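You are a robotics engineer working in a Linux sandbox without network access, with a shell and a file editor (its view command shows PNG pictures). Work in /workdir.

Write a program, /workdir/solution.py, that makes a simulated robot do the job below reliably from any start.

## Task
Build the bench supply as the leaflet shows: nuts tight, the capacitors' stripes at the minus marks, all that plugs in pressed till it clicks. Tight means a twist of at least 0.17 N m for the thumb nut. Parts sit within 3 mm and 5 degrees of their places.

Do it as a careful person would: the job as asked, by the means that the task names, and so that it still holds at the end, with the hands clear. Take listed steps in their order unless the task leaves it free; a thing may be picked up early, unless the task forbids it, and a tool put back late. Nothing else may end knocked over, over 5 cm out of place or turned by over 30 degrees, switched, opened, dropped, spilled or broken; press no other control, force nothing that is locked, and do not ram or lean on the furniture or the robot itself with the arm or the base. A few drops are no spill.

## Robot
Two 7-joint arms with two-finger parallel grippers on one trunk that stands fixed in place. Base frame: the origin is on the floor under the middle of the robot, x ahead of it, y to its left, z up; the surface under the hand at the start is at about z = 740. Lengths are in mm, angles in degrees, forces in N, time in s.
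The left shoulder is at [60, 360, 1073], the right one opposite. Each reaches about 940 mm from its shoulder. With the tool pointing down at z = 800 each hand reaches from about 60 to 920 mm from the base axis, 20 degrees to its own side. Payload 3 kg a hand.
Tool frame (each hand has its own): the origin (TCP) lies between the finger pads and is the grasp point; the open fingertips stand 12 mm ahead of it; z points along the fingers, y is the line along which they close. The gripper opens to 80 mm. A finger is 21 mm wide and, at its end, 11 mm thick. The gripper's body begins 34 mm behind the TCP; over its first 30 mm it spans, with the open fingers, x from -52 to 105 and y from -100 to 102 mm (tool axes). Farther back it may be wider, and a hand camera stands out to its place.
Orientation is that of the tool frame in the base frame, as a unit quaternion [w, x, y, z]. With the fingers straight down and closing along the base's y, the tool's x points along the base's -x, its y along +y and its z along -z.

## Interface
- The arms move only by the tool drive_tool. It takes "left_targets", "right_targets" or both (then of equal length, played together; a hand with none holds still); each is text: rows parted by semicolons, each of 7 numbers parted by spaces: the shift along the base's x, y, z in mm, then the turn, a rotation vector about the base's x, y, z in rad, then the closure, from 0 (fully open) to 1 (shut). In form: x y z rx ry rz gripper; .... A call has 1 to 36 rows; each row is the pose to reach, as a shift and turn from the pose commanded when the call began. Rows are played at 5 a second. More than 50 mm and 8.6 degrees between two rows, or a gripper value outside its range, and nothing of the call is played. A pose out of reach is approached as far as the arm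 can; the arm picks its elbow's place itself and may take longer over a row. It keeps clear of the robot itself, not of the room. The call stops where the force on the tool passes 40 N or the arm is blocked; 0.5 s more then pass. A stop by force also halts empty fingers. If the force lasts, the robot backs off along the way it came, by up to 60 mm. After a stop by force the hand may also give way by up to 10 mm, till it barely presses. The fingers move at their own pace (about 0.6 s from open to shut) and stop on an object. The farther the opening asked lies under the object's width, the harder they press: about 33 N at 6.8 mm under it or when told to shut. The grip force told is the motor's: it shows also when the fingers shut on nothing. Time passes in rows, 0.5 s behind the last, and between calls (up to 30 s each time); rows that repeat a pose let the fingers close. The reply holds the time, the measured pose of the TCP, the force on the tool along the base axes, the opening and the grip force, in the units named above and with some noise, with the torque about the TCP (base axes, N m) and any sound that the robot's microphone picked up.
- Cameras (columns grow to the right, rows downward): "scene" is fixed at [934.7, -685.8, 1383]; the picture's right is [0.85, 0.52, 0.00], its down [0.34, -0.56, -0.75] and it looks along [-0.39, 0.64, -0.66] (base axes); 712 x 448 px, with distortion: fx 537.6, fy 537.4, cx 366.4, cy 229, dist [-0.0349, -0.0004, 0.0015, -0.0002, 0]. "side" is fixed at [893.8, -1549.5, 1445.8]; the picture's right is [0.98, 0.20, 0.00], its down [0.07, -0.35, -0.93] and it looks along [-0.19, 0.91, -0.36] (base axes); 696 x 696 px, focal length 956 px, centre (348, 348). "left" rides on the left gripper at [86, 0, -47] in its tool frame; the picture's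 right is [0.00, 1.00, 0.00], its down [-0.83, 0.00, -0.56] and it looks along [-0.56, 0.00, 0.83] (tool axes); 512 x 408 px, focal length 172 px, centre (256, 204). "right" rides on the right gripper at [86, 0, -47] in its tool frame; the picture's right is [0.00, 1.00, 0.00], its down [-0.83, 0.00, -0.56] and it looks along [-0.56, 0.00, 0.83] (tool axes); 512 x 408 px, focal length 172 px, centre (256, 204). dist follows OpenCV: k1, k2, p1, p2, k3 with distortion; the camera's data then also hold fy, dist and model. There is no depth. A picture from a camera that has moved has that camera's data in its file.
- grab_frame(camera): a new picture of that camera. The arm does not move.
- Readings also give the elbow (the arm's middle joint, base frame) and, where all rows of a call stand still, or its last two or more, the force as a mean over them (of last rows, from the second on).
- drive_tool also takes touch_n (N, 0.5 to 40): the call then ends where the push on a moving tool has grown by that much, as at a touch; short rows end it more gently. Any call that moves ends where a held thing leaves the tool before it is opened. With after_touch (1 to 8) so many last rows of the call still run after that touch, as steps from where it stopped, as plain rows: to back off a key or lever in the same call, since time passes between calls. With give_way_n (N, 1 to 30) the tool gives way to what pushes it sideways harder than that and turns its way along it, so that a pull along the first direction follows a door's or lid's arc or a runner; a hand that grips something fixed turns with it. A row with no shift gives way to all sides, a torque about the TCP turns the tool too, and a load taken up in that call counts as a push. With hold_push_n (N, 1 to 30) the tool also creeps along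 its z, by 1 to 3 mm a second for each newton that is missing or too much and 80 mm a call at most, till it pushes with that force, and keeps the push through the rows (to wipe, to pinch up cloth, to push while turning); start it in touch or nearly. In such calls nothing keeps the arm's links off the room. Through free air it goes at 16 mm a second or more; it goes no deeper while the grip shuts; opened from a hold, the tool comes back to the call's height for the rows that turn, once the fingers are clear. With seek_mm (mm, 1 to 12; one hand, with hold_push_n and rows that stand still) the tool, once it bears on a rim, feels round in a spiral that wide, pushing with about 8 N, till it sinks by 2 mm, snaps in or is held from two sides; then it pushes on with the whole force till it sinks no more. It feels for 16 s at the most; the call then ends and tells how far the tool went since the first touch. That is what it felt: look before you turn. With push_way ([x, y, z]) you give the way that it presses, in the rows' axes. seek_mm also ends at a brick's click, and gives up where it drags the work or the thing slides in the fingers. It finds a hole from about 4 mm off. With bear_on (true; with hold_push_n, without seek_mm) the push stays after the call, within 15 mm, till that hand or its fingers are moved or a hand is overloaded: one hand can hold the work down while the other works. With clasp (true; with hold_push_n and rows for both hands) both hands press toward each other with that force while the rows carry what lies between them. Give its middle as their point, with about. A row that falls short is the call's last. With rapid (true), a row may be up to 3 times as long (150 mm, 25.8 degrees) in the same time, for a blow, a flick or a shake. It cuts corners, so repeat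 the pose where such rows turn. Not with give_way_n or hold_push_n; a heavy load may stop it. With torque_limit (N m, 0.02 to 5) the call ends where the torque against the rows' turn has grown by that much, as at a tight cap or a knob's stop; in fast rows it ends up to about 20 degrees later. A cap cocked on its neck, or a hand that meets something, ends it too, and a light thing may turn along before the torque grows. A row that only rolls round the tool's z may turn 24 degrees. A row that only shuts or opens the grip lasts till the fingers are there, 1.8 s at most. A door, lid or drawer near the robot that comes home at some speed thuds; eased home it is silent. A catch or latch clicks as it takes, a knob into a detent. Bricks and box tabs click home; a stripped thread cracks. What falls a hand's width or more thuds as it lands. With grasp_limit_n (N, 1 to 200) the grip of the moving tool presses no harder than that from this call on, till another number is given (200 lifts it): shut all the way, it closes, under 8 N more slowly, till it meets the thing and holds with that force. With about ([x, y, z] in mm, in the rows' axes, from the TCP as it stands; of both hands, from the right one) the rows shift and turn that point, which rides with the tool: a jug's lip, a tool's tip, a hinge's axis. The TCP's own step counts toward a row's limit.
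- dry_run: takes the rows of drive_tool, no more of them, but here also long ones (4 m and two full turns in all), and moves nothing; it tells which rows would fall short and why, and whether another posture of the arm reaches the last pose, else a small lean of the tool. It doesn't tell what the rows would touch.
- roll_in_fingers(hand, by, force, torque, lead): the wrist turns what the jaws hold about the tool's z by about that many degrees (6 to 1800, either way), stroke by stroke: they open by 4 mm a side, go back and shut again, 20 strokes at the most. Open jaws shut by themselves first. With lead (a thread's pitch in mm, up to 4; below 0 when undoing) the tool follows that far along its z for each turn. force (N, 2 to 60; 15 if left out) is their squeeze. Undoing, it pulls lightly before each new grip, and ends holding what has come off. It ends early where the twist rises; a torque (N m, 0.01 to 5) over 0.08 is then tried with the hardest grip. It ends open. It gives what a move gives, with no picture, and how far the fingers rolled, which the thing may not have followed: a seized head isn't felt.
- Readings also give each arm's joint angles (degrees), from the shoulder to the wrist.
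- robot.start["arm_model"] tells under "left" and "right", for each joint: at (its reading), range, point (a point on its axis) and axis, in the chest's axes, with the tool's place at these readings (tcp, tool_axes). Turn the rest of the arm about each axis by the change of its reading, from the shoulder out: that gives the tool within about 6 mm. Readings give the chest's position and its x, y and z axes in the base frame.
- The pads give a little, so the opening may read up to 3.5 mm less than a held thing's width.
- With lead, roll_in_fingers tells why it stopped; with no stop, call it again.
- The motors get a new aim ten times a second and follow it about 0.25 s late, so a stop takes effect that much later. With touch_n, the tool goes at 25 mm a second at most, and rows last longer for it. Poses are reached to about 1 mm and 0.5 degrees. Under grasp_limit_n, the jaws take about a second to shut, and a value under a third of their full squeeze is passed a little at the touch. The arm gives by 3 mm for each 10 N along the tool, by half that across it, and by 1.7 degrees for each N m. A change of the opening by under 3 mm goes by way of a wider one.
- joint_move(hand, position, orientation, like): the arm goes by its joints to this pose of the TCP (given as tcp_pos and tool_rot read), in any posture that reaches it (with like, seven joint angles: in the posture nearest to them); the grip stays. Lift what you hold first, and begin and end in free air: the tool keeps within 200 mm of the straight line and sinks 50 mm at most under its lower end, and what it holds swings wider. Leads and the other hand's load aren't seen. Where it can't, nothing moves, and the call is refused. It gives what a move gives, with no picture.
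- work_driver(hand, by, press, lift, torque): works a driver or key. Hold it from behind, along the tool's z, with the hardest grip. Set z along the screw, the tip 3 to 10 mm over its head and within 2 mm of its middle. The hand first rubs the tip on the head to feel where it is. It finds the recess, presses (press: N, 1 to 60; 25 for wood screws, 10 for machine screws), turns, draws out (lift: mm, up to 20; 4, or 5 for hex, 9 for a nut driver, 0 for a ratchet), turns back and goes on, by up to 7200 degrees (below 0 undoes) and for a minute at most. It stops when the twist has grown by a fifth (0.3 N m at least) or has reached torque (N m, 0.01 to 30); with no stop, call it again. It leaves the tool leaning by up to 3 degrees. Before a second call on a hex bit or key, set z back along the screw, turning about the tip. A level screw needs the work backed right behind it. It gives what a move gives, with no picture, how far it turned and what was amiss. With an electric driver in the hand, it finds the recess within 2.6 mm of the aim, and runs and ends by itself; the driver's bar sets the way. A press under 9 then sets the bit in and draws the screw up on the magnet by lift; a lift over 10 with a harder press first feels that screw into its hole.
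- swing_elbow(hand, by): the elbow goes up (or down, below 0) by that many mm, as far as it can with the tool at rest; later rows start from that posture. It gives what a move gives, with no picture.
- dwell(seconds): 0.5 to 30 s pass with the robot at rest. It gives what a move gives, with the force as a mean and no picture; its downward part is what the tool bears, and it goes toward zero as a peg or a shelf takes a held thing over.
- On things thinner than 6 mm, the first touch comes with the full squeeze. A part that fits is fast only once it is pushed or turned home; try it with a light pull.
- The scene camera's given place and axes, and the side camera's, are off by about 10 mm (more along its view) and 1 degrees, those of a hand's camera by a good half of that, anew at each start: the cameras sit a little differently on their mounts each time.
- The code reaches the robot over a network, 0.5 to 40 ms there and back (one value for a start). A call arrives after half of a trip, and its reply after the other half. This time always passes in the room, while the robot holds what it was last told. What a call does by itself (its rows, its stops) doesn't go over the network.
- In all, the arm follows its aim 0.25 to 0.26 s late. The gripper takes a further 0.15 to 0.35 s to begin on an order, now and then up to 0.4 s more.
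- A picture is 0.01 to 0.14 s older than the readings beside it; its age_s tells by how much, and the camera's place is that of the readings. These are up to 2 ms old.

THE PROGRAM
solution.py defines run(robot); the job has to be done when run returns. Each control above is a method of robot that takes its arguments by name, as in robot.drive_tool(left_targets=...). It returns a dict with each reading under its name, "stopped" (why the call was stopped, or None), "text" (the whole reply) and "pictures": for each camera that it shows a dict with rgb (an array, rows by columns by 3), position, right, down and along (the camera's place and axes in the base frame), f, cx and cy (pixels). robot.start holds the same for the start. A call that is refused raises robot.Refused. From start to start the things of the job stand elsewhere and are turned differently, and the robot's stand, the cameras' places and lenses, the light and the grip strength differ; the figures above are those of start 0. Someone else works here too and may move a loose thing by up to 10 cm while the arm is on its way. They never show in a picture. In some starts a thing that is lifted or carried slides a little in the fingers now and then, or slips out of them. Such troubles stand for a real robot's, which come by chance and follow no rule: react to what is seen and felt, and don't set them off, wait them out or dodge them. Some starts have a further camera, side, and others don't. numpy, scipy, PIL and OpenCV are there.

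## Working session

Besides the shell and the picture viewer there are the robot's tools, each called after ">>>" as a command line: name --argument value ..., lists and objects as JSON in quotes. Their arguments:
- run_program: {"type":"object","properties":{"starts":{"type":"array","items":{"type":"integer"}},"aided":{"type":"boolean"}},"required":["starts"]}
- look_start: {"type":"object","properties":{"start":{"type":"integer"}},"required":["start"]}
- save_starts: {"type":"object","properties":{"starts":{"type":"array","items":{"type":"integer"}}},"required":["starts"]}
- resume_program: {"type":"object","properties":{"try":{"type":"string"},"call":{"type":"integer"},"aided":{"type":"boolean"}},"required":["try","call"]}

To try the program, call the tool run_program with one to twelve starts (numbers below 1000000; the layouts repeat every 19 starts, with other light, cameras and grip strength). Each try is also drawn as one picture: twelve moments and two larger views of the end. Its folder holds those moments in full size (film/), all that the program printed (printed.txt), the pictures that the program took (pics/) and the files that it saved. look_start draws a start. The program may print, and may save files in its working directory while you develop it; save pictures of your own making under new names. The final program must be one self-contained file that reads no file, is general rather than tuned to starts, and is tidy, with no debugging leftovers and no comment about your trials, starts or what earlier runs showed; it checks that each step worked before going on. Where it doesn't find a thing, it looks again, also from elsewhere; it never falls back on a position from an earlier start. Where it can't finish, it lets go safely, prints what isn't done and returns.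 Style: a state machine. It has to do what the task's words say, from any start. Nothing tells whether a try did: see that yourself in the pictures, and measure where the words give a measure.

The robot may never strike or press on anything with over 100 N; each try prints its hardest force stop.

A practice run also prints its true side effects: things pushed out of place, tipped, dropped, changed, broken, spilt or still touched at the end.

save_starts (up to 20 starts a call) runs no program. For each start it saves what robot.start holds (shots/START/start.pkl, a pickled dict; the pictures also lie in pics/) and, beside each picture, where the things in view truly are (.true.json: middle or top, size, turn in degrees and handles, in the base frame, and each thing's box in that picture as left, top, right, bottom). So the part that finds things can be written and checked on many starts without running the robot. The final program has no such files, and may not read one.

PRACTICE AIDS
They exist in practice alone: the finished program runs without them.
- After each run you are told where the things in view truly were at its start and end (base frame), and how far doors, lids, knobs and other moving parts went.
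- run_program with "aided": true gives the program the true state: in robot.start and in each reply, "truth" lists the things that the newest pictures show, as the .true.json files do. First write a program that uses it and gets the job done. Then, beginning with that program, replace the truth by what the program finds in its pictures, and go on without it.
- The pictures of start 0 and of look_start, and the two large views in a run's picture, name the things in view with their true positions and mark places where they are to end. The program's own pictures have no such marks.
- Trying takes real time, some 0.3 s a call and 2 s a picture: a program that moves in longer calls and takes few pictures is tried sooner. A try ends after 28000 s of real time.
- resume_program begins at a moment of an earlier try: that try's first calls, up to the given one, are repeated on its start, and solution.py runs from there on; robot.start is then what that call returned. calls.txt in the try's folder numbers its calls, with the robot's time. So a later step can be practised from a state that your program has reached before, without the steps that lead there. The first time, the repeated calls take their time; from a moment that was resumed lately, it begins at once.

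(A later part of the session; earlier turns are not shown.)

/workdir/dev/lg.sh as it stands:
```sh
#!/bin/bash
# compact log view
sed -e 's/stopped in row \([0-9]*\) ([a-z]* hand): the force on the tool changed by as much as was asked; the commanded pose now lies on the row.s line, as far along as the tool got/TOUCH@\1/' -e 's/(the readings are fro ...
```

>>> run_program --starts '[200,201,202,203,204,205,206,207,208,209,210,211]'

```text
start 200: the program ran to its end; ended at 948 s after 534 calls; force stops 0; side effects: none; picture: runs/034_start200/film.png
truly, at the start (base frame, mm): supply chassis middle [604.0, -76.0, 774.0], turned -37.0 degrees; ring transformer middle [376.0, 89.0, 755.0], turned -27.0 degrees; clamp disc middle [445.0, 49.0, 746.0], turned -46.0 degrees; board spacer middle [463.0, 178.0, 747.0], turned -23.0 degrees; board spacer middle [511.0, 175.0, 747.0], turned -72.0 degrees; regulator board middle [576.0, 187.0, 757.0], turned -45.0 degrees; cooling fan middle [825.0, -111.0, 760.0], turned -37.0 degrees; thumb nut middle [407.0, 1.0, 748.0], turned -32.0 degrees; thumb nut middle [441.0, 143.0, 748.0], turned -48.0 degrees; thumb nut middle [496.0, 100.0, 748.0], turned -21.0 degrees; smoothing capacitor middle [732.0, -286.0, 765.0], turned -45.0 degrees; smoothing capacitor middle [770.0, -325.0, 765.0], turned -45.0 degrees; square rectifier middle [694.0, -248.0, 755.0], turned -45.0 degrees; cube relay middle [750.0, -192.0, 780.0], turned -45.0 degrees; fuse carrier middle [786.0, -228.0, 765.0], turned -45.0 degrees; heat sink middle [824.0, -265.0, 791.0], turned -45.0 degrees
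truly, at the end (base frame, mm): supply chassis middle [604.0, -77.0, 774.0], turned -37.0 degrees; ring transformer middle [555.0, 16.0, 765.0], turned -24.0 degrees; clamp disc middle [555.0, 16.0, 786.0], turned -46.0 degrees; board spacer middle [612.0, -138.0, 756.0], turned -22.0 degrees; board spacer middle [484.0, -40.0, 756.0], turned -115.0 degrees; regulator board middle [548.0, -89.0, 768.0], turned -38.0 degrees; cooling fan middle [666.0, -67.0, 769.0], turned -37.0 degrees; thumb nut middle [485.0, -41.0, 773.0], turned -51.0 degrees; thumb nut middle [555.0, 15.0, 800.0], turned -67.0 degrees; thumb nut middle [612.0, -137.0, 773.0], turned -50.0 degrees; smoothing capacitor middle [537.0, -80.0, 787.0], turned -38.0 degrees; smoothing capacitor middle [560.0, -97.0, 788.0], turned -38.0 degrees; square rectifier middle [513.0, -62.0, 777.0], turned 142.0 degrees; cube relay middle [584.0, -115.0, 781.0], turned -38.0 degrees; fuse carrier middle [598.0, -16.0, 776.0], turned -78.0 degrees; heat sink middle [629.0, -39.0, 776.0], turned -38.0 degrees

start 201: the program ran to its end; ended at 998 s after 557 calls; force stops 0; side effects: none; picture: runs/034_start201/film.png
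truly, at the start (base frame, mm): supply chassis middle [600.0, -72.0, 774.0], turned -51.0 degrees; ring transformer middle [389.0, 93.0, 755.0], turned -39.0 degrees; clamp disc middle [424.0, 12.0, 746.0], turned -54.0 degrees; board spacer middle [460.0, 227.0, 747.0], turned -21.0 degrees; board spacer middle [494.0, 148.0, 747.0], turned -22.0 degrees; regulator board middle [576.0, 187.0, 757.0], turned -45.0 degrees; cooling fan middle [920.0, -167.0, 760.0], turned -44.0 degrees; thumb nut middle [422.0, 152.0, 748.0], turned -40.0 degrees; thumb nut middle [460.0, 117.0, 748.0], turned -31.0 degrees; thumb nut middle [541.0, 115.0, 748.0], turned -49.0 degrees; smoothing capacitor middle [732.0, -286.0, 765.0], turned -45.0 degrees; smoothing capacitor middle [770.0, -325.0, 765.0], turned -45.0 degrees; square rectifier middle [694.0, -248.0, 755.0], turned -45.0 degrees; cube relay middle [750.0, -192.0, 780.0], turned -45.0 degrees; fuse carrier middle [786.0, -228.0, 765.0], turned -45.0 degrees; heat sink middle [824.0, -265.0, 791.0], turned -45.0 degrees
truly, at the end (base frame, mm): supply chassis middle [598.0, -73.0, 774.0], turned -51.0 degrees; ring transformer middle [572.0, 28.0, 765.0], turned -18.0 degrees; clamp disc middle [573.0, 29.0, 786.0], turned -54.0 degrees; board spacer middle [591.0, -133.0, 756.0], turned -21.0 degrees; board spacer middle [491.0, -8.0, 756.0], turned -21.0 degrees; regulator board middle [541.0, -71.0, 768.0], turned -51.0 degrees; cooling fan middle [660.0, -79.0, 769.0], turned -51.0 degrees; thumb nut middle [573.0, 29.0, 800.0], turned -64.0 degrees; thumb nut middle [491.0, -8.0, 773.0], turned -39.0 degrees; thumb nut middle [591.0, -133.0, 773.0], turned -102.0 degrees; smoothing capacitor middle [532.0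, -60.0, 787.0], turned -51.0 degrees; smoothing capacitor middle [551.0, -82.0, 787.0], turned -51.0 degrees; square rectifier middle [513.0, -36.0, 777.0], turned -51.0 degrees; cube relay middle [569.0, -105.0, 781.0], turned -51.0 degrees; fuse carrier middle [607.0, -12.0, 776.0], turned -51.0 degrees; heat sink middle [631.0, -42.0, 776.0], turned -51.0 degrees

start 202: the program ran to its end; ended at 1103 s after 602 calls; force stops 0; side effects: none; picture: runs/034_start202/film.png
truly, at the start (base frame, mm): supply chassis middle [600.0, -52.0, 774.0], turned -48.0 degrees; ring transformer middle [366.0, 99.0, 755.0], turned -58.0 degrees; clamp disc middle [405.0, 32.0, 746.0], turned -39.0 degrees; board spacer middle [464.0, 223.0, 747.0], turned -55.0 degrees; board spacer middle [528.0, 122.0, 747.0], turned -75.0 degrees; regulator board middle [576.0, 187.0, 757.0], turned -45.0 degrees; cooling fan middle [927.0, -207.0, 760.0], turned -66.0 degrees; thumb nut middle [414.0, 185.0, 748.0], turned -48.0 degrees; thumb nut middle [453.0, 139.0, 748.0], turned -61.0 degrees; thumb nut middle [480.0, 95.0, 748.0], turned -44.0 degrees; smoothing capacitor middle [732.0, -286.0, 765.0], turned -45.0 degrees; smoothing capacitor middle [770.0, -325.0, 765.0], turned -45.0 degrees; square rectifier middle [694.0, -248.0, 755.0], turned -45.0 degrees; cube relay middle [750.0, -192.0, 780.0], turned -45.0 degrees; fuse carrier middle [786.0, -228.0, 765.0], turned -45.0 degrees; heat sink middle [824.0, -265.0, 791.0], turned -45.0 degrees
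truly, at the end (base frame, mm): supply chassis middle [598.0, -51.0, 774.0], turned -48.0 degrees; ring transformer middle [568.0, 48.0, 765.0], turned -18.0 degrees; clamp disc middle [568.0, 49.0, 786.0], turned -42.0 degrees; board spacer middle [595.0, -112.0, 756.0], turned -56.0 degrees; board spacer middle [488.0, 7.0, 756.0], turned -76.0 degrees; regulator board middle [541.0, -52.0, 768.0], turned -49.0 degrees; cooling fan middle [675.0, -71.0, 769.0], turned -49.0 degrees; thumb nut middle [568.0, 49.0, 800.0], turned -68.0 degrees; thumb nut middle [488.0, 8.0, 773.0], turned -79.0 degrees; thumb nut middle [594.0, -112.0, 773.0], turned -70.0 degrees; smoothing capacitor middle [532.0, -41.0, 787.0], turned -49.0 degrees; smoothing capacitor middle [551.0, -63.0, 787.0], turned -49.0 degrees; square rectifier middle [512.0, -18.0, 777.0], turned -49.0 degrees; cube relay middle [571.0, -85.0, 781.0], turned -49.0 degrees; fuse carrier middle [604.0, 10.0, 776.0], turned -49.0 degrees; heat sink middle [635.0, -29.0, 774.0], turned -49.0 degrees
insert: the fan did not go in
not done: a catch let go in step 7 and has not clicked again

start 203: the program ran to its end; ended at 1338 s after 682 calls; force stops 0; side effects: none; picture: runs/034_start203/film.png
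truly, at the start (base frame, mm): supply chassis middle [600.0, -53.0, 774.0], turned -50.0 degrees; ring transformer middle [385.0, 94.0, 755.0], turned -45.0 degrees; clamp disc middle [418.0, 24.0, 746.0], turned -45.0 degrees; board spacer middle [526.0, 119.0, 747.0], turned -21.0 degrees; board spacer middle [511.0, 152.0, 747.0], turned -35.0 degrees; regulator board middle [576.0, 187.0, 757.0], turned -45.0 degrees; cooling fan middle [921.0, -146.0, 760.0], turned -58.0 degrees; thumb nut middle [434.0, 161.0, 748.0], turned -46.0 degrees; thumb nut middle [469.0, 121.0, 748.0], turned -51.0 degrees; thumb nut middle [484.0, 76.0, 748.0], turned -50.0 degrees; smoothing capacitor middle [732.0, -286.0, 765.0], turned -45.0 degrees; smoothing capacitor middle [770.0, -325.0, 765.0], turned -45.0 degrees; square rectifier middle [694.0, -248.0, 755.0], turned -45.0 degrees; cube relay middle [750.0, -192.0, 780.0], turned -45.0 degrees; fuse carrier middle [786.0, -228.0, 765.0], turned -45.0 degrees; heat sink middle [824.0, -265.0, 791.0], turned -45.0 degrees
truly, at the end (base frame, mm): supply chassis middle [601.0, -55.0, 774.0], turned -49.0 degrees; ring transformer middle [572.0, 47.0, 765.0], turned -25.0 degrees; clamp disc middle [573.0, 45.0, 786.0], turned -40.0 degrees; board spacer middle [491.0, 6.0, 756.0], turned -42.0 degrees; board spacer middle [596.0, -116.0, 756.0], turned 10.0 degrees; regulator board middle [544.0, -55.0, 768.0], turned -49.0 degrees; cooling fan middle [663.0, -58.0, 769.0], turned -49.0 degrees; thumb nut middle [572.0, 46.0, 800.0], turned -66.0 degrees; thumb nut middle [596.0, -115.0, 773.0], turned -60.0 degrees; thumb nut middle [492.0, 6.0, 773.0], turned -62.0 degrees; smoothing capacitor middle [534.0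, -43.0, 787.0], turned -49.0 degrees; smoothing capacitor middle [553.0, -65.0, 787.0], turned -49.0 degrees; square rectifier middle [514.0, -21.0, 777.0], turned -50.0 degrees; cube relay middle [573.0, -88.0, 781.0], turned -49.0 degrees; fuse carrier middle [608.0, 6.0, 776.0], turned -50.0 degrees; heat sink middle [633.0, -23.0, 776.0], turned -50.0 degrees
carry: the part has slipped out of the fingers
pick: the blue knob is no longer where it was

start 204: the program ran to its end; ended at 925 s after 524 calls; force stops 0; side effects: none; picture: runs/034_start204/film.png
truly, at the start (base frame, mm): supply chassis middle [602.0, -76.0, 774.0], turned -47.0 degrees; ring transformer middle [370.0, 83.0, 755.0], turned -53.0 degrees; clamp disc middle [412.0, 15.0, 746.0], turned -82.0 degrees; board spacer middle [468.0, 216.0, 747.0], turned -39.0 degrees; board spacer middle [504.0, 72.0, 747.0], turned -59.0 degrees; regulator board middle [576.0, 187.0, 757.0], turned -45.0 degrees; cooling fan middle [860.0, -317.0, 760.0], turned -58.0 degrees; thumb nut middle [403.0, 148.0, 748.0], turned -28.0 degrees; thumb nut middle [477.0, 120.0, 748.0], turned -43.0 degrees; thumb nut middle [534.0, 109.0, 748.0], turned -23.0 degrees; smoothing capacitor middle [732.0, -286.0, 765.0], turned -45.0 degrees; smoothing capacitor middle [770.0, -325.0, 765.0], turned -45.0 degrees; square rectifier middle [694.0, -248.0, 755.0], turned -45.0 degrees; cube relay middle [750.0, -192.0, 780.0], turned -45.0 degrees; fuse carrier middle [786.0, -228.0, 765.0], turned -45.0 degrees; heat sink middle [824.0, -265.0, 791.0], turned -45.0 degrees
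truly, at the end (base frame, mm): supply chassis middle [601.0, -76.0, 774.0], turned -47.0 degrees; ring transformer middle [569.0, 25.0, 765.0], turned -53.0 degrees; clamp disc middle [569.0, 24.0, 786.0], turned -83.0 degrees; board spacer middle [598.0, -137.0, 756.0], turned -38.0 degrees; board spacer middle [491.0, -19.0, 756.0], turned -78.0 degrees; regulator board middle [545.0, -78.0, 768.0], turned -47.0 degrees; cooling fan middle [664.0, -77.0, 769.0], turned -47.0 degrees; thumb nut middle [569.0, 24.0, 800.0], turned -51.0 degrees; thumb nut middle [599.0, -137.0, 773.0], turned -64.0 degrees; thumb nut middle [490.0, -19.0, 773.0], turned -40.0 degrees; smoothing capacitor middle [536.0, -66.0, 787.0], turned -47.0 degrees; smoothing capacitor middle [555.0, -88.0, 787.0], turned -47.0 degrees; square rectifier middle [515.0, -45.0, 777.0], turned -47.0 degrees; cube relay middle [575.0, -110.0, 781.0], turned -47.0 degrees; fuse carrier middle [606.0, -15.0, 776.0], turned -47.0 degrees; heat sink middle [632.0, -43.0, 776.0], turned -48.0 degrees

start 205: the program ran to its end; ended at 1530 s after 774 calls; force stops 0; side effects: none; picture: runs/034_start205/film.png
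truly, at the start (base frame, mm): supply chassis middle [607.0, -68.0, 774.0], turned -51.0 degrees; ring transformer middle [355.0, 105.0, 755.0], turned -56.0 degrees; clamp disc middle [439.0, 24.0, 746.0], turned -52.0 degrees; board spacer middle [407.0, 62.0, 747.0], turned -25.0 degrees; board spacer middle [517.0, 145.0, 747.0], turned -21.0 degrees; regulator board middle [576.0, 187.0, 757.0], turned -45.0 degrees; cooling fan middle [882.0, -304.0, 760.0], turned -59.0 degrees; thumb nut middle [433.0, 161.0, 748.0], turned -66.0 degrees; thumb nut middle [457.0, 103.0, 748.0], turned -47.0 degrees; thumb nut middle [502.0, 75.0, 748.0], turned -61.0 degrees; smoothing capacitor middle [732.0, -286.0, 765.0], turned -45.0 degrees; smoothing capacitor middle [770.0, -325.0, 765.0], turned -45.0 degrees; square rectifier middle [694.0, -248.0, 755.0], turned -45.0 degrees; cube relay middle [750.0, -192.0, 780.0], turned -45.0 degrees; fuse carrier middle [786.0, -228.0, 765.0], turned -45.0 degrees; heat sink middle [824.0, -265.0, 791.0], turned -45.0 degrees
truly, at the end (base frame, mm): supply chassis middle [606.0, -69.0, 774.0], turned -51.0 degrees; ring transformer middle [581.0, 32.0, 765.0], turned -55.0 degrees; clamp disc middle [581.0, 33.0, 786.0], turned -51.0 degrees; board spacer middle [600.0, -130.0, 756.0], turned -24.0 degrees; board spacer middle [499.0, -4.0, 756.0], turned -19.0 degrees; regulator board middle [549.0, -68.0, 768.0], turned -51.0 degrees; cooling fan middle [882.0, -304.0, 760.0], turned -59.0 degrees; thumb nut middle [581.0, 33.0, 800.0], turned -87.0 degrees; thumb nut middle [600.0, -129.0, 773.0], turned -67.0 degrees; thumb nut middle [500.0, -5.0, 773.0], turned -77.0 degrees; smoothing capacitor middle [540.0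, -56.0, 787.0], turned -51.0 degrees; smoothing capacitor middle [558.0, -78.0, 787.0], turned -51.0 degrees; square rectifier middle [521.0, -32.0, 777.0], turned -52.0 degrees; cube relay middle [577.0, -101.0, 781.0], turned -51.0 degrees; fuse carrier middle [615.0, -8.0, 776.0], turned -51.0 degrees; heat sink middle [834.0, -262.0, 798.0], turned 151.0 degrees
carry: the part has slipped out of the fingers
pick: the fingers did not get the heat sink
insert: the heat sink did not go in
insert: the heat sink did not go in
insert: the heat sink did not go in
insert: the heat sink did not go in
insert: the heat sink did not go in
insert: the heat sink did not go in
pick: the fingers did not get the heat sink
pick: the fingers did not get the heat sink
pick: the fingers did not get the heat sink
pick: the fingers did not get the heat sink
pick: the fingers did not get the heat sink
pick: the fingers did not get the heat sink
pick: the fingers did not get the heat sink
pick: the fingers did not get the heat sink
pick: the fingers did not get the heat sink
pick: the fingers did not get the heat sink
not done: step 7, the heat sink
not done: step 7, the fan
not done: step 8, the panel
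not done: step 9, the meter
not done: step 10, the red knob
not done: step 10, the blue knob

start 206: the program ran to its end; ended at 983 s after 561 calls; force stops 0; side effects: none; picture: runs/034_start206/film.png
truly, at the start (base frame, mm): supply chassis middle [595.0, -74.0, 774.0], turned -44.0 degrees; ring transformer middle [357.0, 98.0, 755.0], turned -31.0 degrees; clamp disc middle [422.0, 17.0, 746.0], turned -40.0 degrees; board spacer middle [443.0, 70.0, 747.0], turned -47.0 degrees; board spacer middle [502.0, 167.0, 747.0], turned -31.0 degrees; regulator board middle [576.0, 187.0, 757.0], turned -45.0 degrees; cooling fan middle [888.0, -169.0, 760.0], turned -13.0 degrees; thumb nut middle [408.0, 149.0, 748.0], turned -26.0 degrees; thumb nut middle [541.0, 116.0, 748.0], turned -28.0 degrees; thumb nut middle [493.0, 65.0, 748.0], turned -33.0 degrees; smoothing capacitor middle [732.0, -286.0, 765.0], turned -45.0 degrees; smoothing capacitor middle [770.0, -325.0, 765.0], turned -45.0 degrees; square rectifier middle [694.0, -248.0, 755.0], turned -45.0 degrees; cube relay middle [750.0, -192.0, 780.0], turned -45.0 degrees; fuse carrier middle [786.0, -228.0, 765.0], turned -45.0 degrees; heat sink middle [824.0, -265.0, 791.0], turned -45.0 degrees
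truly, at the end (base frame, mm): supply chassis middle [594.0, -76.0, 774.0], turned -44.0 degrees; ring transformer middle [556.0, 22.0, 765.0], turned -30.0 degrees; clamp disc middle [556.0, 22.0, 786.0], turned -41.0 degrees; board spacer middle [480.0, -24.0, 756.0], turned -28.0 degrees; board spacer middle [595.0, -137.0, 756.0], turned -30.0 degrees; regulator board middle [537.0, -80.0, 768.0], turned -44.0 degrees; cooling fan middle [656.0, -73.0, 769.0], turned -44.0 degrees; thumb nut middle [556.0, 22.0, 800.0], turned -39.0 degrees; thumb nut middle [595.0, -136.0, 773.0], turned -44.0 degrees; thumb nut middle [480.0, -25.0, 773.0], turned -54.0 degrees; smoothing capacitor middle [526.0, -70.0, 787.0], turned -44.0 degrees; smoothing capacitor middle [547.0, -90.0, 787.0], turned -44.0 degrees; square rectifier middle [505.0, -49.0, 777.0], turned -44.0 degrees; cube relay middle [569.0, -111.0, 781.0], turned -44.0 degrees; fuse carrier middle [595.0, -14.0, 776.0], turned -45.0 degrees; heat sink middle [623.0, -41.0, 776.0], turned -44.0 degrees

start 207: the program ran to its end; ended at 1022 s after 565 calls; force stops 0; side effects: none; picture: runs/034_start207/film.png
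truly, at the start (base frame, mm): supply chassis middle [586.0, -77.0, 774.0], turned -46.0 degrees; ring transformer middle [350.0, 97.0, 755.0], turned -41.0 degrees; clamp disc middle [413.0, 32.0, 746.0], turned -53.0 degrees; board spacer middle [437.0, 195.0, 747.0], turned -36.0 degrees; board spacer middle [463.0, 172.0, 747.0], turned -50.0 degrees; regulator board middle [576.0, 187.0, 757.0], turned -45.0 degrees; cooling fan middle [940.0, -211.0, 760.0], turned -48.0 degrees; thumb nut middle [408.0, 164.0, 748.0], turned -13.0 degrees; thumb nut middle [443.0, 136.0, 748.0], turned -41.0 degrees; thumb nut middle [484.0, 79.0, 748.0], turned -48.0 degrees; smoothing capacitor middle [732.0, -286.0, 765.0], turned -45.0 degrees; smoothing capacitor middle [770.0, -325.0, 765.0], turned -45.0 degrees; square rectifier middle [694.0, -248.0, 755.0], turned -45.0 degrees; cube relay middle [750.0, -192.0, 780.0], turned -45.0 degrees; fuse carrier middle [786.0, -228.0, 765.0], turned -45.0 degrees; heat sink middle [824.0, -265.0, 791.0], turned -45.0 degrees
truly, at the end (base frame, mm): supply chassis middle [585.0, -77.0, 774.0], turned -47.0 degrees; ring transformer middle [552.0, 22.0, 765.0], turned -41.0 degrees; clamp disc middle [551.0, 22.0, 786.0], turned -53.0 degrees; board spacer middle [583.0, -139.0, 756.0], turned -35.0 degrees; board spacer middle [474.0, -21.0, 756.0], turned -73.0 degrees; regulator board middle [528.0, -80.0, 768.0], turned -46.0 degrees; cooling fan middle [647.0, -78.0, 769.0], turned -46.0 degrees; thumb nut middle [552.0, 22.0, 800.0], turned -46.0 degrees; thumb nut middle [583.0, -138.0, 773.0], turned -59.0 degrees; thumb nut middle [473.0, -22.0, 773.0], turned -69.0 degrees; smoothing capacitor middle [518.0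, -69.0, 787.0], turned -46.0 degrees; smoothing capacitor middle [538.0, -90.0, 787.0], turned -46.0 degrees; square rectifier middle [497.0, -47.0, 777.0], turned -46.0 degrees; cube relay middle [559.0, -111.0, 781.0], turned -46.0 degrees; fuse carrier middle [589.0, -16.0, 776.0], turned -47.0 degrees; heat sink middle [616.0, -44.0, 776.0], turned -46.0 degrees
pick: the meter is no longer where it was

start 208: the program ran to its end; ended at 984 s after 555 calls; force stops 0; side effects: none; picture: runs/034_start208/film.png
truly, at the start (base frame, mm): supply chassis middle [601.0, -49.0, 774.0], turned -47.0 degrees; ring transformer middle [353.0, 69.0, 755.0], turned -49.0 degrees; clamp disc middle [422.0, 35.0, 746.0], turned -40.0 degrees; board spacer middle [473.0, 188.0, 747.0], turned -58.0 degrees; board spacer middle [450.0, 155.0, 747.0], turned -61.0 degrees; regulator board middle [576.0, 187.0, 757.0], turned -45.0 degrees; cooling fan middle [918.0, -134.0, 760.0], turned -38.0 degrees; thumb nut middle [391.0, 162.0, 748.0], turned -39.0 degrees; thumb nut middle [409.0, 103.0, 748.0], turned -35.0 degrees; thumb nut middle [492.0, 95.0, 748.0], turned -24.0 degrees; smoothing capacitor middle [732.0, -286.0, 765.0], turned -45.0 degrees; smoothing capacitor middle [770.0, -325.0, 765.0], turned -45.0 degrees; square rectifier middle [694.0, -248.0, 755.0], turned -45.0 degrees; cube relay middle [750.0, -192.0, 780.0], turned -45.0 degrees; fuse carrier middle [786.0, -228.0, 765.0], turned -45.0 degrees; heat sink middle [824.0, -265.0, 791.0], turned -45.0 degrees
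truly, at the end (base frame, mm): supply chassis middle [600.0, -49.0, 774.0], turned -47.0 degrees; ring transformer middle [568.0, 51.0, 765.0], turned -48.0 degrees; clamp disc middle [567.0, 50.0, 786.0], turned -37.0 degrees; board spacer middle [599.0, -109.0, 756.0], turned -51.0 degrees; board spacer middle [489.0, 7.0, 756.0], turned -60.0 degrees; regulator board middle [544.0, -52.0, 768.0], turned -47.0 degrees; cooling fan middle [662.0, -48.0, 769.0], turned -47.0 degrees; thumb nut middle [567.0, 51.0, 800.0], turned -57.0 degrees; thumb nut middle [599.0, -109.0, 773.0], turned -51.0 degrees; thumb nut middle [489.0, 7.0, 773.0], turned -39.0 degrees; smoothing capacitor middle [534.0, -40.0, 787.0], turned -47.0 degrees; smoothing capacitor middle [554.0, -61.0, 787.0], turned -47.0 degrees; square rectifier middle [513.0, -19.0, 777.0], turned -47.0 degrees; cube relay middle [574.0, -83.0, 781.0], turned -47.0 degrees; fuse carrier middle [604.0, 13.0, 776.0], turned -46.0 degrees; heat sink middle [631.0, -15.0, 776.0], turned -47.0 degrees

start 209: the program ran to its end; ended at 992 s after 561 calls; force stops 0; side effects: none; picture: runs/034_start209/film.png
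truly, at the start (base frame, mm): supply chassis middle [610.0, -46.0, 774.0], turned -40.0 degrees; ring transformer middle [381.0, 87.0, 755.0], turned -45.0 degrees; clamp disc middle [424.0, 28.0, 746.0], turned -45.0 degrees; board spacer middle [454.0, 171.0, 747.0], turned -76.0 degrees; board spacer middle [534.0, 127.0, 747.0], turned -34.0 degrees; regulator board middle [576.0, 187.0, 757.0], turned -45.0 degrees; cooling fan middle [872.0, -286.0, 760.0], turned -34.0 degrees; thumb nut middle [405.0, 182.0, 748.0], turned -55.0 degrees; thumb nut middle [431.0, 132.0, 748.0], turned -25.0 degrees; thumb nut middle [492.0, 86.0, 748.0], turned -31.0 degrees; smoothing capacitor middle [732.0, -286.0, 765.0], turned -45.0 degrees; smoothing capacitor middle [770.0, -325.0, 765.0], turned -45.0 degrees; square rectifier middle [694.0, -248.0, 755.0], turned -45.0 degrees; cube relay middle [750.0, -192.0, 780.0], turned -45.0 degrees; fuse carrier middle [786.0, -228.0, 765.0], turned -45.0 degrees; heat sink middle [824.0, -265.0, 791.0], turned -45.0 degrees
truly, at the end (base frame, mm): supply chassis middle [609.0, -47.0, 774.0], turned -40.0 degrees; ring transformer middle [564.0, 48.0, 765.0], turned -46.0 degrees; clamp disc middle [565.0, 47.0, 786.0], turned -46.0 degrees; board spacer middle [614.0, -107.0, 756.0], turned -77.0 degrees; board spacer middle [492.0, -6.0, 756.0], turned -33.0 degrees; regulator board middle [554.0, -56.0, 768.0], turned -40.0 degrees; cooling fan middle [672.0, -39.0, 769.0], turned -39.0 degrees; thumb nut middle [564.0, 48.0, 800.0], turned -80.0 degrees; thumb nut middle [615.0, -107.0, 773.0], turned -50.0 degrees; thumb nut middle [492.0, -5.0, 773.0], turned -51.0 degrees; smoothing capacitor middle [543.0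, -46.0, 787.0], turned -40.0 degrees; smoothing capacitor middle [565.0, -64.0, 787.0], turned -40.0 degrees; square rectifier middle [519.0, -27.0, 777.0], turned -40.0 degrees; cube relay middle [588.0, -84.0, 781.0], turned -40.0 degrees; fuse carrier middle [606.0, 15.0, 776.0], turned -80.0 degrees; heat sink middle [636.0, -10.0, 776.0], turned -40.0 degrees

start 210: the program ran to its end; ended at 1227 s after 654 calls; force stops 0; side effects: none; picture: runs/034_start210/film.png
truly, at the start (base frame, mm): supply chassis middle [598.0, -62.0, 774.0], turned -41.0 degrees; ring transformer middle [364.0, 108.0, 755.0], turned -37.0 degrees; clamp disc middle [427.0, 25.0, 746.0], turned -43.0 degrees; board spacer middle [538.0, 110.0, 747.0], turned -71.0 degrees; board spacer middle [482.0, 188.0, 747.0], turned -8.0 degrees; regulator board middle [576.0, 187.0, 757.0], turned -45.0 degrees; cooling fan middle [901.0, -216.0, 760.0], turned -39.0 degrees; thumb nut middle [408.0, 182.0, 748.0], turned -34.0 degrees; thumb nut middle [443.0, 91.0, 748.0], turned -37.0 degrees; thumb nut middle [488.0, 68.0, 748.0], turned -52.0 degrees; smoothing capacitor middle [732.0, -286.0, 765.0], turned -45.0 degrees; smoothing capacitor middle [770.0, -325.0, 765.0], turned -45.0 degrees; square rectifier middle [694.0, -248.0, 755.0], turned -45.0 degrees; cube relay middle [750.0, -192.0, 780.0], turned -45.0 degrees; fuse carrier middle [786.0, -228.0, 765.0], turned -45.0 degrees; heat sink middle [824.0, -265.0, 791.0], turned -45.0 degrees
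truly, at the end (base frame, mm): supply chassis middle [599.0, -64.0, 774.0], turned -41.0 degrees; ring transformer middle [557.0, 32.0, 765.0], turned -36.0 degrees; clamp disc middle [556.0, 32.0, 786.0], turned -46.0 degrees; board spacer middle [484.0, -19.0, 756.0], turned -72.0 degrees; board spacer middle [604.0, -124.0, 756.0], turned -9.0 degrees; regulator board middle [543.0, -72.0, 768.0], turned -41.0 degrees; cooling fan middle [661.0, -58.0, 769.0], turned -41.0 degrees; thumb nut middle [603.0, -124.0, 773.0], turned -50.0 degrees; thumb nut middle [483.0, -19.0, 773.0], turned -55.0 degrees; thumb nut middle [557.0, 32.0, 800.0], turned -69.0 degrees; smoothing capacitor middle [532.0, -62.0, 787.0], turned -41.0 degrees; smoothing capacitor middle [554.0, -81.0, 787.0], turned -41.0 degrees; square rectifier middle [509.0, -42.0, 777.0], turned -41.0 degrees; cube relay middle [576.0, -101.0, 781.0], turned -41.0 degrees; fuse carrier middle [597.0, -2.0, 776.0], turned 29.0 degrees; heat sink middle [627.0, -28.0, 776.0], turned -41.0 degrees
carry: the part has slipped out of the fingers
insert: the panel did not go in
insert: the panel did not go in

start 211: the program ran to its end; ended at 979 s after 553 calls; force stops 0; side effects: none; picture: runs/034_start211/film.png
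truly, at the start (base frame, mm): supply chassis middle [589.0, -92.0, 774.0], turned -43.0 degrees; ring transformer middle [366.0, 71.0, 755.0], turned -51.0 degrees; clamp disc middle [421.0, 15.0, 746.0], turned -34.0 degrees; board spacer middle [452.0, 90.0, 747.0], turned -33.0 degrees; board spacer middle [424.0, 117.0, 747.0], turned -49.0 degrees; regulator board middle [576.0, 187.0, 757.0], turned -45.0 degrees; cooling fan middle [885.0, -283.0, 760.0], turned -53.0 degrees; thumb nut middle [410.0, 156.0, 748.0], turned -58.0 degrees; thumb nut middle [461.0, 138.0, 748.0], turned -58.0 degrees; thumb nut middle [563.0, 102.0, 748.0], turned -51.0 degrees; smoothing capacitor middle [732.0, -286.0, 765.0], turned -45.0 degrees; smoothing capacitor middle [770.0, -325.0, 765.0], turned -45.0 degrees; square rectifier middle [694.0, -248.0, 755.0], turned -45.0 degrees; cube relay middle [750.0, -192.0, 780.0], turned -45.0 degrees; fuse carrier middle [786.0, -228.0, 765.0], turned -45.0 degrees; heat sink middle [824.0, -265.0, 791.0], turned -45.0 degrees
truly, at the end (base frame, mm): supply chassis middle [590.0, -92.0, 774.0], turned -43.0 degrees; ring transformer middle [550.0, 5.0, 765.0], turned -51.0 degrees; clamp disc middle [550.0, 5.0, 786.0], turned -34.0 degrees; board spacer middle [475.0, -44.0, 756.0], turned -30.0 degrees; board spacer middle [592.0, -153.0, 756.0], turned -46.0 degrees; regulator board middle [533.0, -98.0, 768.0], turned -43.0 degrees; cooling fan middle [652.0, -89.0, 769.0], turned -43.0 degrees; thumb nut middle [550.0, 5.0, 800.0], turned -74.0 degrees; thumb nut middle [592.0, -153.0, 773.0], turned -77.0 degrees; thumb nut middle [475.0, -44.0, 773.0], turned -74.0 degrees; smoothing capacitor middle [523.0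, -87.0, 787.0], turned -43.0 degrees; smoothing capacitor middle [544.0, -107.0, 787.0], turned -43.0 degrees; square rectifier middle [500.0, -67.0, 777.0], turned -43.0 degrees; cube relay middle [566.0, -128.0, 781.0], turned -43.0 degrees; fuse carrier middle [590.0, -31.0, 776.0], turned -43.0 degrees; heat sink middle [618.0, -58.0, 776.0], turned -43.0 degrees
```

```bash
cd /workdir; cat /tmp/e37.out; cat dev/lg2.sh; n=$(grep -n 'plan fan' runs/034_start202/log.txt | head -1 | cut -d: -f1); tail -n +$((n-32)) runs/034_start202/log.txt > /tmp/l.txt; dev/lg.sh /tmp/l.txt | cut -c1-230 | head -110
```

```text
runs/033_start106/any_w165.pkl
   [ 698. -110.  780.] [688.3 -95.2 45.3 | yaw 160.6 tilt 106.6] -> [ 699. -111.  779.] [688.8 -95.6 45.2 | yaw 161.0 tilt 107.8] 0.37
   [ 704. -110.  758.] [693.2 -95.2 22.4 | yaw -47.9 tilt 103.1] -> [ 704. -110.  757.] [693.3 -94.9 21.5 | yaw -53.6 tilt 102.4] 0.00
   [ 711. -116.  780.] [721.5 -129.7 46.7 | yaw 74.8 tilt 109.6] -> [ 711. -116.  780.] [722.1 -130.2 46.3 | yaw 75.5 tilt 108.6] 0.26
   [ 704. -110.  760.] [699.6 -97.9 33.9 | yaw 93.6 tilt 137.1] -> [ 704. -111.  761.] [699.2 -98.2 33.8 | yaw 98.0 tilt 134.3] 0.00
   [ 710. -126.  786.] [720.9 -137.9 56.0 | yaw 92.9 tilt 121.6] -> [ 710. -126.  786.] [720.8 -137.5 55.0 | yaw 92.3 tilt 120.2] 0.35
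   [ 709. -111.  764.] [722.3 -123.3 19.4 | yaw 76.6 tilt 74.6] -> [ 709. -111.  764.] [722.6 -123.8 19.5 | yaw 76.9 tilt 74.8] 0.00
   [ 713. -121.  793.] [721.9 -135.9 60.1 | yaw 70.3 tilt 110.8] -> [ 713. -121.  793.] [721.7 -136.0 60.6 | yaw 69.4 tilt 112.2] 0.21
   [ 709. -123.  775.] [717.1 -135.6 46.9 | yaw -31.2 tilt 127.7] -> [ 708. -123.  775.] [716.4 -135.2 46.3 | yaw -29.4 tilt 127.4] 0.22
   [ 710. -112.  766.] [703.3 -94.7 24.7 | yaw -53.0 tilt 84.6] -> [ 709. -112.  768.] [702.4 -94.6 26.3 | yaw -51.7 tilt 86.3] 0.27
   [ 715. -114.  758.] [723.4 -130.7 19.6 | yaw -141.3 tilt 95.9] -> [ 715. -114.  756.] [723.7 -130.2 17.9 | yaw -143.0 tilt 97.0] 0.00
   [ 720. -108.  779.] [729.5 -122.2 48.3 | yaw -136.5 tilt 119.1] -> [ 720. -109.  779.] [729.1 -122.6 48.7 | yaw -136.1 tilt 119.4] 0.20
   [ 692. -113.  762.] [682.0 -96.8 25.1 | yaw -52.7 tilt 98.9] -> [ 694. -114.  761.] [683.6 -98.2 22.2 | yaw -46.7 tilt 94.8] 0.27
 it [ 703. -118.  777.] [713.3 -133.0 32.2 | yaw -95.1 tilt 76.4] 0.40 -42.2 0.9100881950132702
 it [ 700. -113.  777.] [689.6 -97.9 40.7 | yaw 163.9 tilt 100.6] 0.47 45.7 0.9208419650460012
 it [ 700. -114.  777.] [689.5 -98.6 40.3 | yaw 164.9 tilt 99.6] 0.49 47.14999999999998 0.9240905322477991
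runs/033_start105/any_w165.pkl
   [ 710. -100.  747.] [723.6 -113.0 10.9 | yaw 130.8 tilt 101.7] -> [ 711. -102.  746.] [723.7 -114.4 12.3 | yaw 129.1 tilt 108.1] 0.00
   [ 706. -101.  728.] [720.2 -113.7 -8.0 | yaw 140.0 tilt 100.9] -> [ 706. -101.  728.] [720.2 -113.7 -8.0 | yaw 140.0 tilt 100.9] 0.00
   [ 691. -107.  755.] [677.9 -94.0 18.6 | yaw 161.2 tilt 100.0] -> [ 691. -107.  756.] [676.8 -94.6 18.9 | yaw 162.1 tilt 98.3] 0.00
   [ 692. -101.  742.] [679.0 -87.9 6.3 | yaw 161.8 tilt 102.0] -> [ 692. -100.  743.] [678.9 -86.9 6.7 | yaw 164.4 tilt 102.8] 0.00
   [ 710. -106.  762.] [724.2 -116.6 28.7 | yaw 156.9 tilt 111.0] -> [ 709. -107.  762.] [723.8 -117.6 28.6 | yaw 162.7 tilt 110.0] 0.00
   [703. -93. 753.] [690.2 -80.1 18.1 | yaw 132.3 tilt 106.5] -> [703. -93. 753.] [690.1 -80.5 18.2 | yaw 132.0 tilt 107.4] 0.00
   [717. -93. 734.] [730.5 -105.5 -0.6 | yaw 127.2 tilt 106.1] -> [720. -97. 732.] [733.7 -109.0 -2.4 | yaw 132.6 tilt 105.9] 0.00
   [ 697. -116.  764.] [710.3 -126.3 32.1 | yaw -53.2 tilt 116.8] -> [ 696. -114.  764.] [710.3 -125.0 31.0 | yaw -54.4 tilt 113.1] 0.00
   [709. -91. 772.] [696.1 -78.5 35.7 | yaw -148.8 tilt 102.5] -> [709. -92. 771.] [695.6 -78.7 34.4 | yaw -149.8 tilt 100.7] 0.34
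   [693. -94. 764.] [681.2 -81.6 31.5 | yaw 172.3 tilt 112.4] -> [693. -94. 766.] [680.8 -81.2 32.6 | yaw 175.3 tilt 112.3] 0.00
   [706. -90. 738.] [694.0 -76.1 1.9 | yaw 132.4 tilt 103.1] -> [708. -92. 739.] [696.3 -77.4 0.3 | yaw 133.1 tilt 94.4] 0.00
   [ 694. -116.  777.] [706.8 -127.8 43.0 | yaw -59.5 tilt 109.3] -> [ 693. -115.  775.] [705.9 -127.4 40.6 | yaw -63.1 tilt 106.1] 0.46
 it [ 696. -111.  776.] [709.0 -123.7 40.3 | yaw -62.9 tilt 102.6] 0.49 59.750000000000014 0.8819233705451521
 it [ 692. -106.  775.] [678.2 -93.1 31.9 | yaw 154.6 tilt 81.2] 0.50 86.55 0.834187984625126
 it [ 692. -106.  775.] [678.4 -93.0 32.9 | yaw 156.1 tilt 83.1] 0.51 96.10000000000001 0.8013806099696662
#!/bin/bash
# very compact log: plans, fits, insert moves, troubles
/workdir/dev/lg.sh "$1" | awk '/^>> /{st=$2} /^plan|^!!|^judge|^END|^stock/{print;next} /^fit/{print;next} st=="insert"&&/^#/{print;next} /stopped|left the tool|heard|out of reach/&&st!="fasten"{print}' | sed -e 's/^#\([0-9]*\) t=[0-9]* [lr] n=[0-9]* \[[^]]*\]/#\1/' -e 's/ -> [-0-9.]* [-0-9.]* [-0-9.]* F/ F/' -e 's/ g [0-9]* / /' -e 's/{touch_n: /{t/' -e 's/hold_push_n: /p/' -e 's/fit check_//' -e 's/the [a-z]* tool went since the first touch://' -e 's/stopped in row [0-9]* ([a-z]* hand)://' -e 's/\[ /[/g' | cut -c1-${2:-170}

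judge pick heat sink [-0. 0.3 0. ] -0.3 0.80
#377 t=738 r n=8 [0.7, 1.2, -40.9] {touch_n: 5} -> 824.9 -264.3 71.9 F[-0.2, 0.4, -0.1] op 61.3 g 0 
#378 t=739 r n=3 [-0.9, -0.6, -3.9] {touch_n: 5} -> 824.9 -265.4 68.6 F[0.6, 0.0, 0.1] op 61.3 g 0 
#379 t=741 r n=2 [0.0, 0.0, 0.0] {grasp_limit_n: 200} -> 824.7 -265.3 68.3 F[0.3, -0.4, -0.9] op 49.6 g 43 
#380 t=742 r n=5 [0.0, 0.0, 15.0] {touch_n: 15} -> 824.5 -265.6 82.8 F[-1.0, 0.8, -1.1] op 49.6 g 43 err [311.9 -18.7 29.5] [0.2 0.5 3.6]
>> carry heat sink
#381 t=747 r n=18 [-193.4, 245.8, -2.5] -> 631.2 -19.1 80.0 F[0.4, -0.1, -0.5] op 49.6 g 43 
fit check_slid heat sink [0.2 0.4 0.1] [0. 0. 0.] 0.82
fit check_slid heat sink [ 0.2 0.3 -0.3] [0. 0. 0.] 0.50
fit check_slid heat sink [0.2 0.3 0.1] [0. 0. 0.] 0.48
fit check_hold heat sink [ 0.3 -0.4 0. ] [0. 1. 0.2] 0.82
fit follow_chassis chassis [-0.3 -0.2 0. ] [ 0. 0. -0.] 0.82
>> insert heat sink
#383 t=748 r n=3 [-0.4, -0.5, -11.7] {touch_n: 4} -> 630.9 -19.2 68.8 F[0.1, 0.6, -1.0] op 49.6 g 43 err [-0.1 0.6 15.5] [ 0.3 -0.2 -0. ]
#384 t=750 r n=5 [-0.1, -0.4, -4.5] {touch_n: 4} -> 630.2 -20.1 64.4 F[-0.2, 0.3, 0.3] op 49.6 g 43 err [-0.2 -0.6 11.1] [ 0.2 0.2 -0. ]
#385 t=751 r n=3 [0.6, 0.5, -2.6] {touch_n: 4} -> 630.2 -20.0 61.5 F[0.1, -0.3, -0.9] op 49.6 g 43 err [-0.1 -0.9 8.2] [-0.4 0.1 -0. ]
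#386 t=753 r n=9 [0.6, 0.4, -12.2] {touch_n: 4} -> 630.3 -19.8 53.5 F[-6.6, -4.5, 1.0] op 49.6 g 42 heard: snap / TOUCH@7 err [-0.4 -0.4 0.2] [ 0.1 0.3 -0. ]
>> release heat sink
#387 t=754 r n=2 [0.0, 0.0, 0.0] -> 630.3 -19.8 53.6 F[0.1, 0.0, 0.8] op 61.6 g 0 
#388 t=756 r n=6 [-0.0, -0.0, 10.0] -> 631.1 -19.8 64.8 F[-0.2, -0.1, 0.0] op 61.6 g 0 
#389 t=757 r n=3 [0.0, 0.0, 30.0] -> 631.7 -20.1 94.6 F[0.2, 0.6, 0.1] op 61.6 g 0 
>> check heat sink
>> choose fan
#389 dry_run {} every row is in reach
#389 dry_run {} every row is in reach
plan fan REST right score 0.17 ease 0.94/1.00 w 12 skew -12 z 43 lean -43->-43 bank 0 yaw 192->90 open 33/24 cost 0.36 [927.5 -207.2 0.0 | yaw -66.5 tilt 0.0] cpu 2
>> pick fan
#390 t=763 r n=15 [287.5, -190.7, -6.7] -> 919.6 -210.4 88.4 F[-0.3, -0.3, 0.4] op 32.4 g 0 
judge pick fan [ 0.2 -0.2 0. ] 0.9 0.92
#392 t=765 r n=8 [-0.4, -0.7, -41.5] {touch_n: 5} -> 918.6 -211.1 46.4 F[0.3, 0.0, 0.4] op 32.4 g 0 
#393 t=766 r n=2 [0.6, -0.0, -3.5] {touch_n: 5} -> 918.8 -210.8 43.4 F[0.3, 0.4, 0.7] op 32.4 g 0 
#394 t=767 r n=2 [0.0, 0.0, 0.0] {grasp_limit_n: 200} -> 918.9 -210.8 43.6 F[0.0, -0.6, 0.2] op 11.4 g 43 
#395 t=768 r n=3 [0.0, 0.0, 8.0] {touch_n: 15} -> 919.0 -211.9 50.6 F[0.6, 0.2, -0.2] op 11.4 g 43 err [541.5 213. 7.1] [ 0.2 0.3 102.5]
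>> carry fan
#396 t=775 r n=32 [-509.7, 274.6, 5.0] -> 409.4 63.8 56.5 F[0.9, 0.4, -0.3] op 11.3 g 43 
fit check_slid fan [-0.1 0.3 -3.2] [0. 0. 0.] 0.78
fit check_hold fan [ 2.1 0.1 -0.8] [ 0. -0.6 -1.5] 1.00
>> insert fan
#398 t=777 r n=1 [-0.2, 0.1, -3.8] {touch_n: 4} -> 409.4 64.1 53.0 F[0.1, 0.2, -0.9] op 11.3 g 43 err [0.1 0.1 8.4] [ 0.2 -0.1 0.1]
#399 t=778 r n=5 [-0.2, -0.2, -4.3] {touch_n: 4} -> 409.2 64.0 47.7 F[0.3, -0.8, -0.2] op 11.3 g 43 err [-0. -0.1 3.1] [ 0.1 -0.1 -0.3]
#400 t=779 r n=2 [0.0, -0.1, -1.5] {touch_n: 4} -> 408.9 63.8 46.9 F[-0.2, 0.3, -0.9] op 11.3 g 43 err [-0.2 -0.1 2.2] [-0.3 0. 0.2]
#401 t=780 r n=8 [0.3, 0.1, -11.2] {touch_n: 4} -> 409.0 64.0 46.6 F[0.1, 0.0, 0.6] op 11.3 g 43 TOUCH@3 err [-0.2 0.2 1.9] [-0.3 0.2 0.2]
>> release fan
#402 t=782 r n=2 [0.0, 0.0, 0.0] -> 409.4 63.0 46.6 F[0.0, -0.5, 0.6] op 24.1 g 0 
#403 t=783 r n=5 [-0.2, 0.0, 10.0] -> 408.8 63.3 56.4 F[-0.5, -0.3, -0.4] op 24.1 g 0 
#404 t=784 r n=3 [-0.6, 0.0, 30.0] -> 408.0 62.3 86.4 F[-0.5, -0.5, -0.7] op 24.1 g 0 
>> choose fan
>> locate fan
#405 t=790 r n=25 [16.2, -34.7, 0.0] -> 424.6 29.0 86.7 F[0.0, -0.5, -0.6] op 80.6 g 0 
#407 t=794 r n=18 [7.6, 43.9, -0.3] -> 431.7 72.5 86.2 F[-0.3, -0.3, 0.5] op 80.6 g 0 
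#409 t=799 r n=18 [-45.4, 0.4, 0.2] -> 386.1 72.7 86.9 F[-0.7, -0.4, -0.6] op 80.6 g 0 
#411 t=803 r n=18 [8.1, -45.1, -0.5] -> 394.5 28.0 85.5 F[-0.4, -0.3, -0.4] op 80.6 g 0 
judge anyhow fan [w054, w055, w056, w057] [409. 54. 740.] 90 [410.1 52.8 41.6 | yaw 179.8 tilt 180.0] [410. 53. 761.] 0.62 cpu 8
judge located fan [410.1 52.8 0.0 | yaw -179.7 tilt 0.0]
>> choose fan
#412 dry_run {} every row is in reach
#412 dry_run {} every row is in reach
plan fan STACK right score 0.93 ease 1.00/1.00 w 41 skew 0 z 36 lean 0->0 bank 0 yaw 180->-48 open 53/53 cost 0.00 [410.1 52.8 0.0 | yaw -179.7 tilt 0.0] cpu 0
>> pick fan
#413 t=814 r n=13 [15.6, 24.8, -4.5] -> 410.4 52.6 81.4 F[-0.6, 0.6, 0.2] op 53.0 g 0 
#414 t=817 r n=8 [-0.3, 0.2, -41.4] {touch_n: 5} -> 409.8 52.9 39.9 F[-0.6, -0.1, 0.4] op 53.0 g 0 
#415 t=818 r n=2 [0.3, -0.1, -3.9] {touch_n: 5} -> 409.8 53.1 36.4 F[-0.4, -0.1, 0.0] op 53.0 g 0 
#416 t=819 r n=2 [0.0, 0.0, 0.0] {grasp_limit_n: 200} -> 409.9 53.1 36.4 F[0.8, -1.0, 0.3] op 39.8 g 42 
#417 t=820 r n=3 [0.0, 0.0, 8.0] {touch_n: 15} -> 410.2 53.0 44.0 F[0.5, -0.3, -0.6] op 39.8 g 43 err [-245.9 -116.6 -1.4] [ -0. -0.3 -131.5]
>> carry fan
#418 t=828 r n=34 [250.8, -106.7, 34.4] -> 661.2 -53.9 78.5 F[0.4, 0.5, -0.7] op 39.8 g 43 heard: pop
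fit check_slid fan [ 0.1 -0. 0.1] [0. 0. 0.] 0.19
fit check_slid fan [-0. -0.1 -0.2] [0. 0. 0.] 0.22
fit check_slid fan [-0. 0.1 1.4] [0. 0. 0.] 0.25
fit check_hold fan [-1. -0. -0.5] [ 0. -2.7 1.3] 0.28
fit follow_chassis chassis [ 0.8 -0.8 0. ] [0. 0. 0.3] 0.60
fit follow_chassis chassis [ 1.5 -0.3 0. ] [0. 0. 0.] 0.60
fit follow_chassis chassis [0. 0.4 0. ] [0. 0. 0.1] 0.42
fit follow_chassis chassis [-1.7 0.1 0. ] [ 0. 0. -0.5] 0.22
fit follow_chassis chassis [0.5 0.4 0. ] [0. 0. 0.3] 0.25
>> insert fan
#420 t=830 r n=2 [-0.3, -0.6, -7.5] {touch_n: 4} -> 661.0 -54.9 71.5 F[-0.6, 0.2, 0.1] op 39.8 g 43 err [ 0.3 -0.3 21.5] [-0. 0.1 -0.2]
#421 t=832 r n=5 [-0.1, 0.4, -4.5] {touch_n: 4} -> 661.3 -54.2 69.3 F[0.1, 0.0, 0.1] op 39.8 g 43 TOUCH@4 err [ 0.1 0.4 19.3] [-0.1 -0. -0.2]
#422 t=833 r n=5 [-0.4, -0.3, -4.8] {touch_n: 4} -> 661.2 -54.1 69.3 F[0.2, 0.4, 0.6] op 39.8 g 43 TOUCH@4 err [-0.2 0.4 19.3] [-0. 0.1 -0.2]
#423 t=835 r n=14 [-0.3, -0.4, -23.3] {touch_n: 4} -> 661.1 -55.1 69.4 F[-0.4, -0.6, 0.8] op 39.8 g 43 TOUCH@4 err [ 0.5 -0.3 19.4] [-0. 0.1 -0.2]
#424 t=836 r n=21 [0.0, 0.0, -27.4] {touch_n: 8} -> 661.3 -54.9 69.4 F[0.4, 0.0, 0.0] op 39.8 g 44 TOUCH@5 err [ 0.6 -0.1 19.4] [-0.1 -0. -0.2]
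#425 t=837 r n=2 [-0.4, 0.4, -2.4] {touch_n: 15} -> 660.6 -54.7 69.4 F[-0.5, 0.1, 4.8] op 39.8 g 43 err [-0.1 -0.3 19.4] [0.1 0. 0.3]
#426 t=839 r n=5 [0.3, 0.2, -4.9] {touch_n: 15} -> 661.5 -54.1 68.6 F[-2.5, -1.4, 13.1] op 39.7 g 44 err [ 0.2 0.5 18.6] [-0.3 -0.1 -0.3]
#427 t=840 r n=14 [-0.6, -0.4, -22.6] {touch_n: 4} -> 661.7 -53.5 67.9 F[1.2, 0.8, 1.5] op 39.7 g 43 TOUCH@4 err [ 0.1 1.1 17.9] [-0.2 -0.3 -0.2]
#428 t=842 r n=20 [0.0, 0.0, -25.9] {touch_n: 8} -> 660.4 -53.8 68.1 F[-0.4, 0.0, 1.5] op 39.7 g 43 TOUCH@5 err [-0.7 0.2 18.1] [ 0.2 -0.2 -0.2]
#429 t=858 r n=2 [0.0, 0.0, 0.0] {hold_push_n: 10, seek_mm: 4} -> 664.5 -57.0 64.0 F[-2.0, -1.5, 7.1] op 39.7 g 43 the right tool went since the first touch: [4.3, -2.9, -4.3] err [ 3.9 0.9 14. ] [-0.1 0.6 -1.5]
#430 t=860 r n=5 [-3.6, 2.5, 3.0] {touch_n: 15} -> 662.3 -54.9 64.6 F[2.1, -1.1, 3.5] op 39.7 g 43 err [ 1.3 0.7 14.6] [-0. 0. 0.3]
#431 t=861 r n=2 [-1.4, 0.4, -0.1] {touch_n: 15} -> 661.4 -55.2 64.6 F[4.6, -1.2, 2.6] op 39.7 g 43 err [ 1.1 -0. 14.6] [ 0.1 -0.3 0.1]
#432 t=862 r n=12 [-0.5, 0.7, -18.6] {touch_n: 4} -> 660.9 -55.5 64.7 F[2.9, 0.2, 1.8] op 39.7 g 43 TOUCH@3 err [ 1. -0.6 14.7] [ 0.1 -0.3 -0.2]
#433 t=864 r n=18 [0.0, 0.0, -22.7] {touch_n: 8} -> 660.8 -55.4 64.7 F[2.4, -1.4, 2.2] op 39.7 g 43 TOUCH@5 err [ 0.8 -0.6 14.7] [ 0.1 -0.3 -0.6]
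#434 t=880 r n=2 [0.0, 0.0, 0.0] {hold_push_n: 10, seek_mm: 4} -> 658.8 -55.7 63.3 F[0.8, 0.2, 7.3] op 39.7 g 43 the right tool went since the first touch: [-2.3, -0.1, -1.1] err [-1.1 -1.9 13.3] [0.7 0.8 2.6]
!! TROUBLE insert Trouble(the fan did not go in)
>> recover fan
#435 t=882 r n=5 [0.0, 0.0, 8.0] {touch_n: 15} -> 657.5 -56.9 67.3 F[0.0, 0.2, -0.1] op 39.7 g 43 err [-1. -3.9 17.3] [0.4 0.8 2.6]
plan fan STACK right score 0.93 ease 1.00/1.00 w 41 skew 0 z 36 lean 0->0 bank 0 yaw 180->-48 open 53/53 cost 0.00 [661.0 -53.7 37.5 | yaw -47.8 tilt 0.1] cpu 0
>> carry fan
#436 t=883 r n=4 [3.4, 2.4, 15.7] -> 661.5 -54.3 83.1 F[0.5, -0.4, 0.3] op 39.7 g 43 
fit check_slid fan [0.1 0. 0.4] [0. 0. 0.] 0.23
fit check_slid fan [0. 0.1 0.5] [0. 0. 0.] 0.25
fit check_slid fan [-0. -0.1 -0. ] [0. 0. 0.] 0.25
fit check_hold fan [ 0.1 -0. -0.5] [0. 0.6 2. ] 0.37
fit follow_chassis chassis [-0.1 -0.2 0. ] [ 0. 0. -0.4] 0.62
>> insert fan
#438 t=884 r n=2 [-0.8, -0.7, -6.1] {touch_n: 4} -> 660.9 -55.1 76.6 F[-0.4, -0.1, -0.6] op 39.7 g 43 err [ 0.1 0.2 20.6] [0.1 0.2 0.1]
#439 t=886 r n=3 [-0.2, 0.1, -3.6] {touch_n: 4} -> 660.8 -55.0 73.6 F[-0.8, 0.2, -0.8] op 39.7 g 42 err [-0. 0.2 17.6] [ 0.1 0.2 -0. ]
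#440 t=887 r n=3 [-0.1, -0.0, -3.1] {touch_n: 4} -> 660.7 -55.0 70.0 F[0.2, -0.9, -0.2] op 39.7 g 43 err [ 0.4 0. 14. ] [-0. -0.5 0.1]
#441 t=890 r n=11 [-0.0, -0.0, -18.0] {touch_n: 4} -> 660.7 -55.3 54.2 F[-0.1, -0.4, 0.8] op 39.7 g 44 TOUCH@11 err [ 0.1 -0.1 -1.8] [ 0.1 0.2 -0. ]
>> release fan
#442 t=891 r n=2 [0.0, 0.0, 0.0] -> 660.7 -55.4 54.2 F[0.6, 0.2, -0.1] op 52.7 g 0 
```

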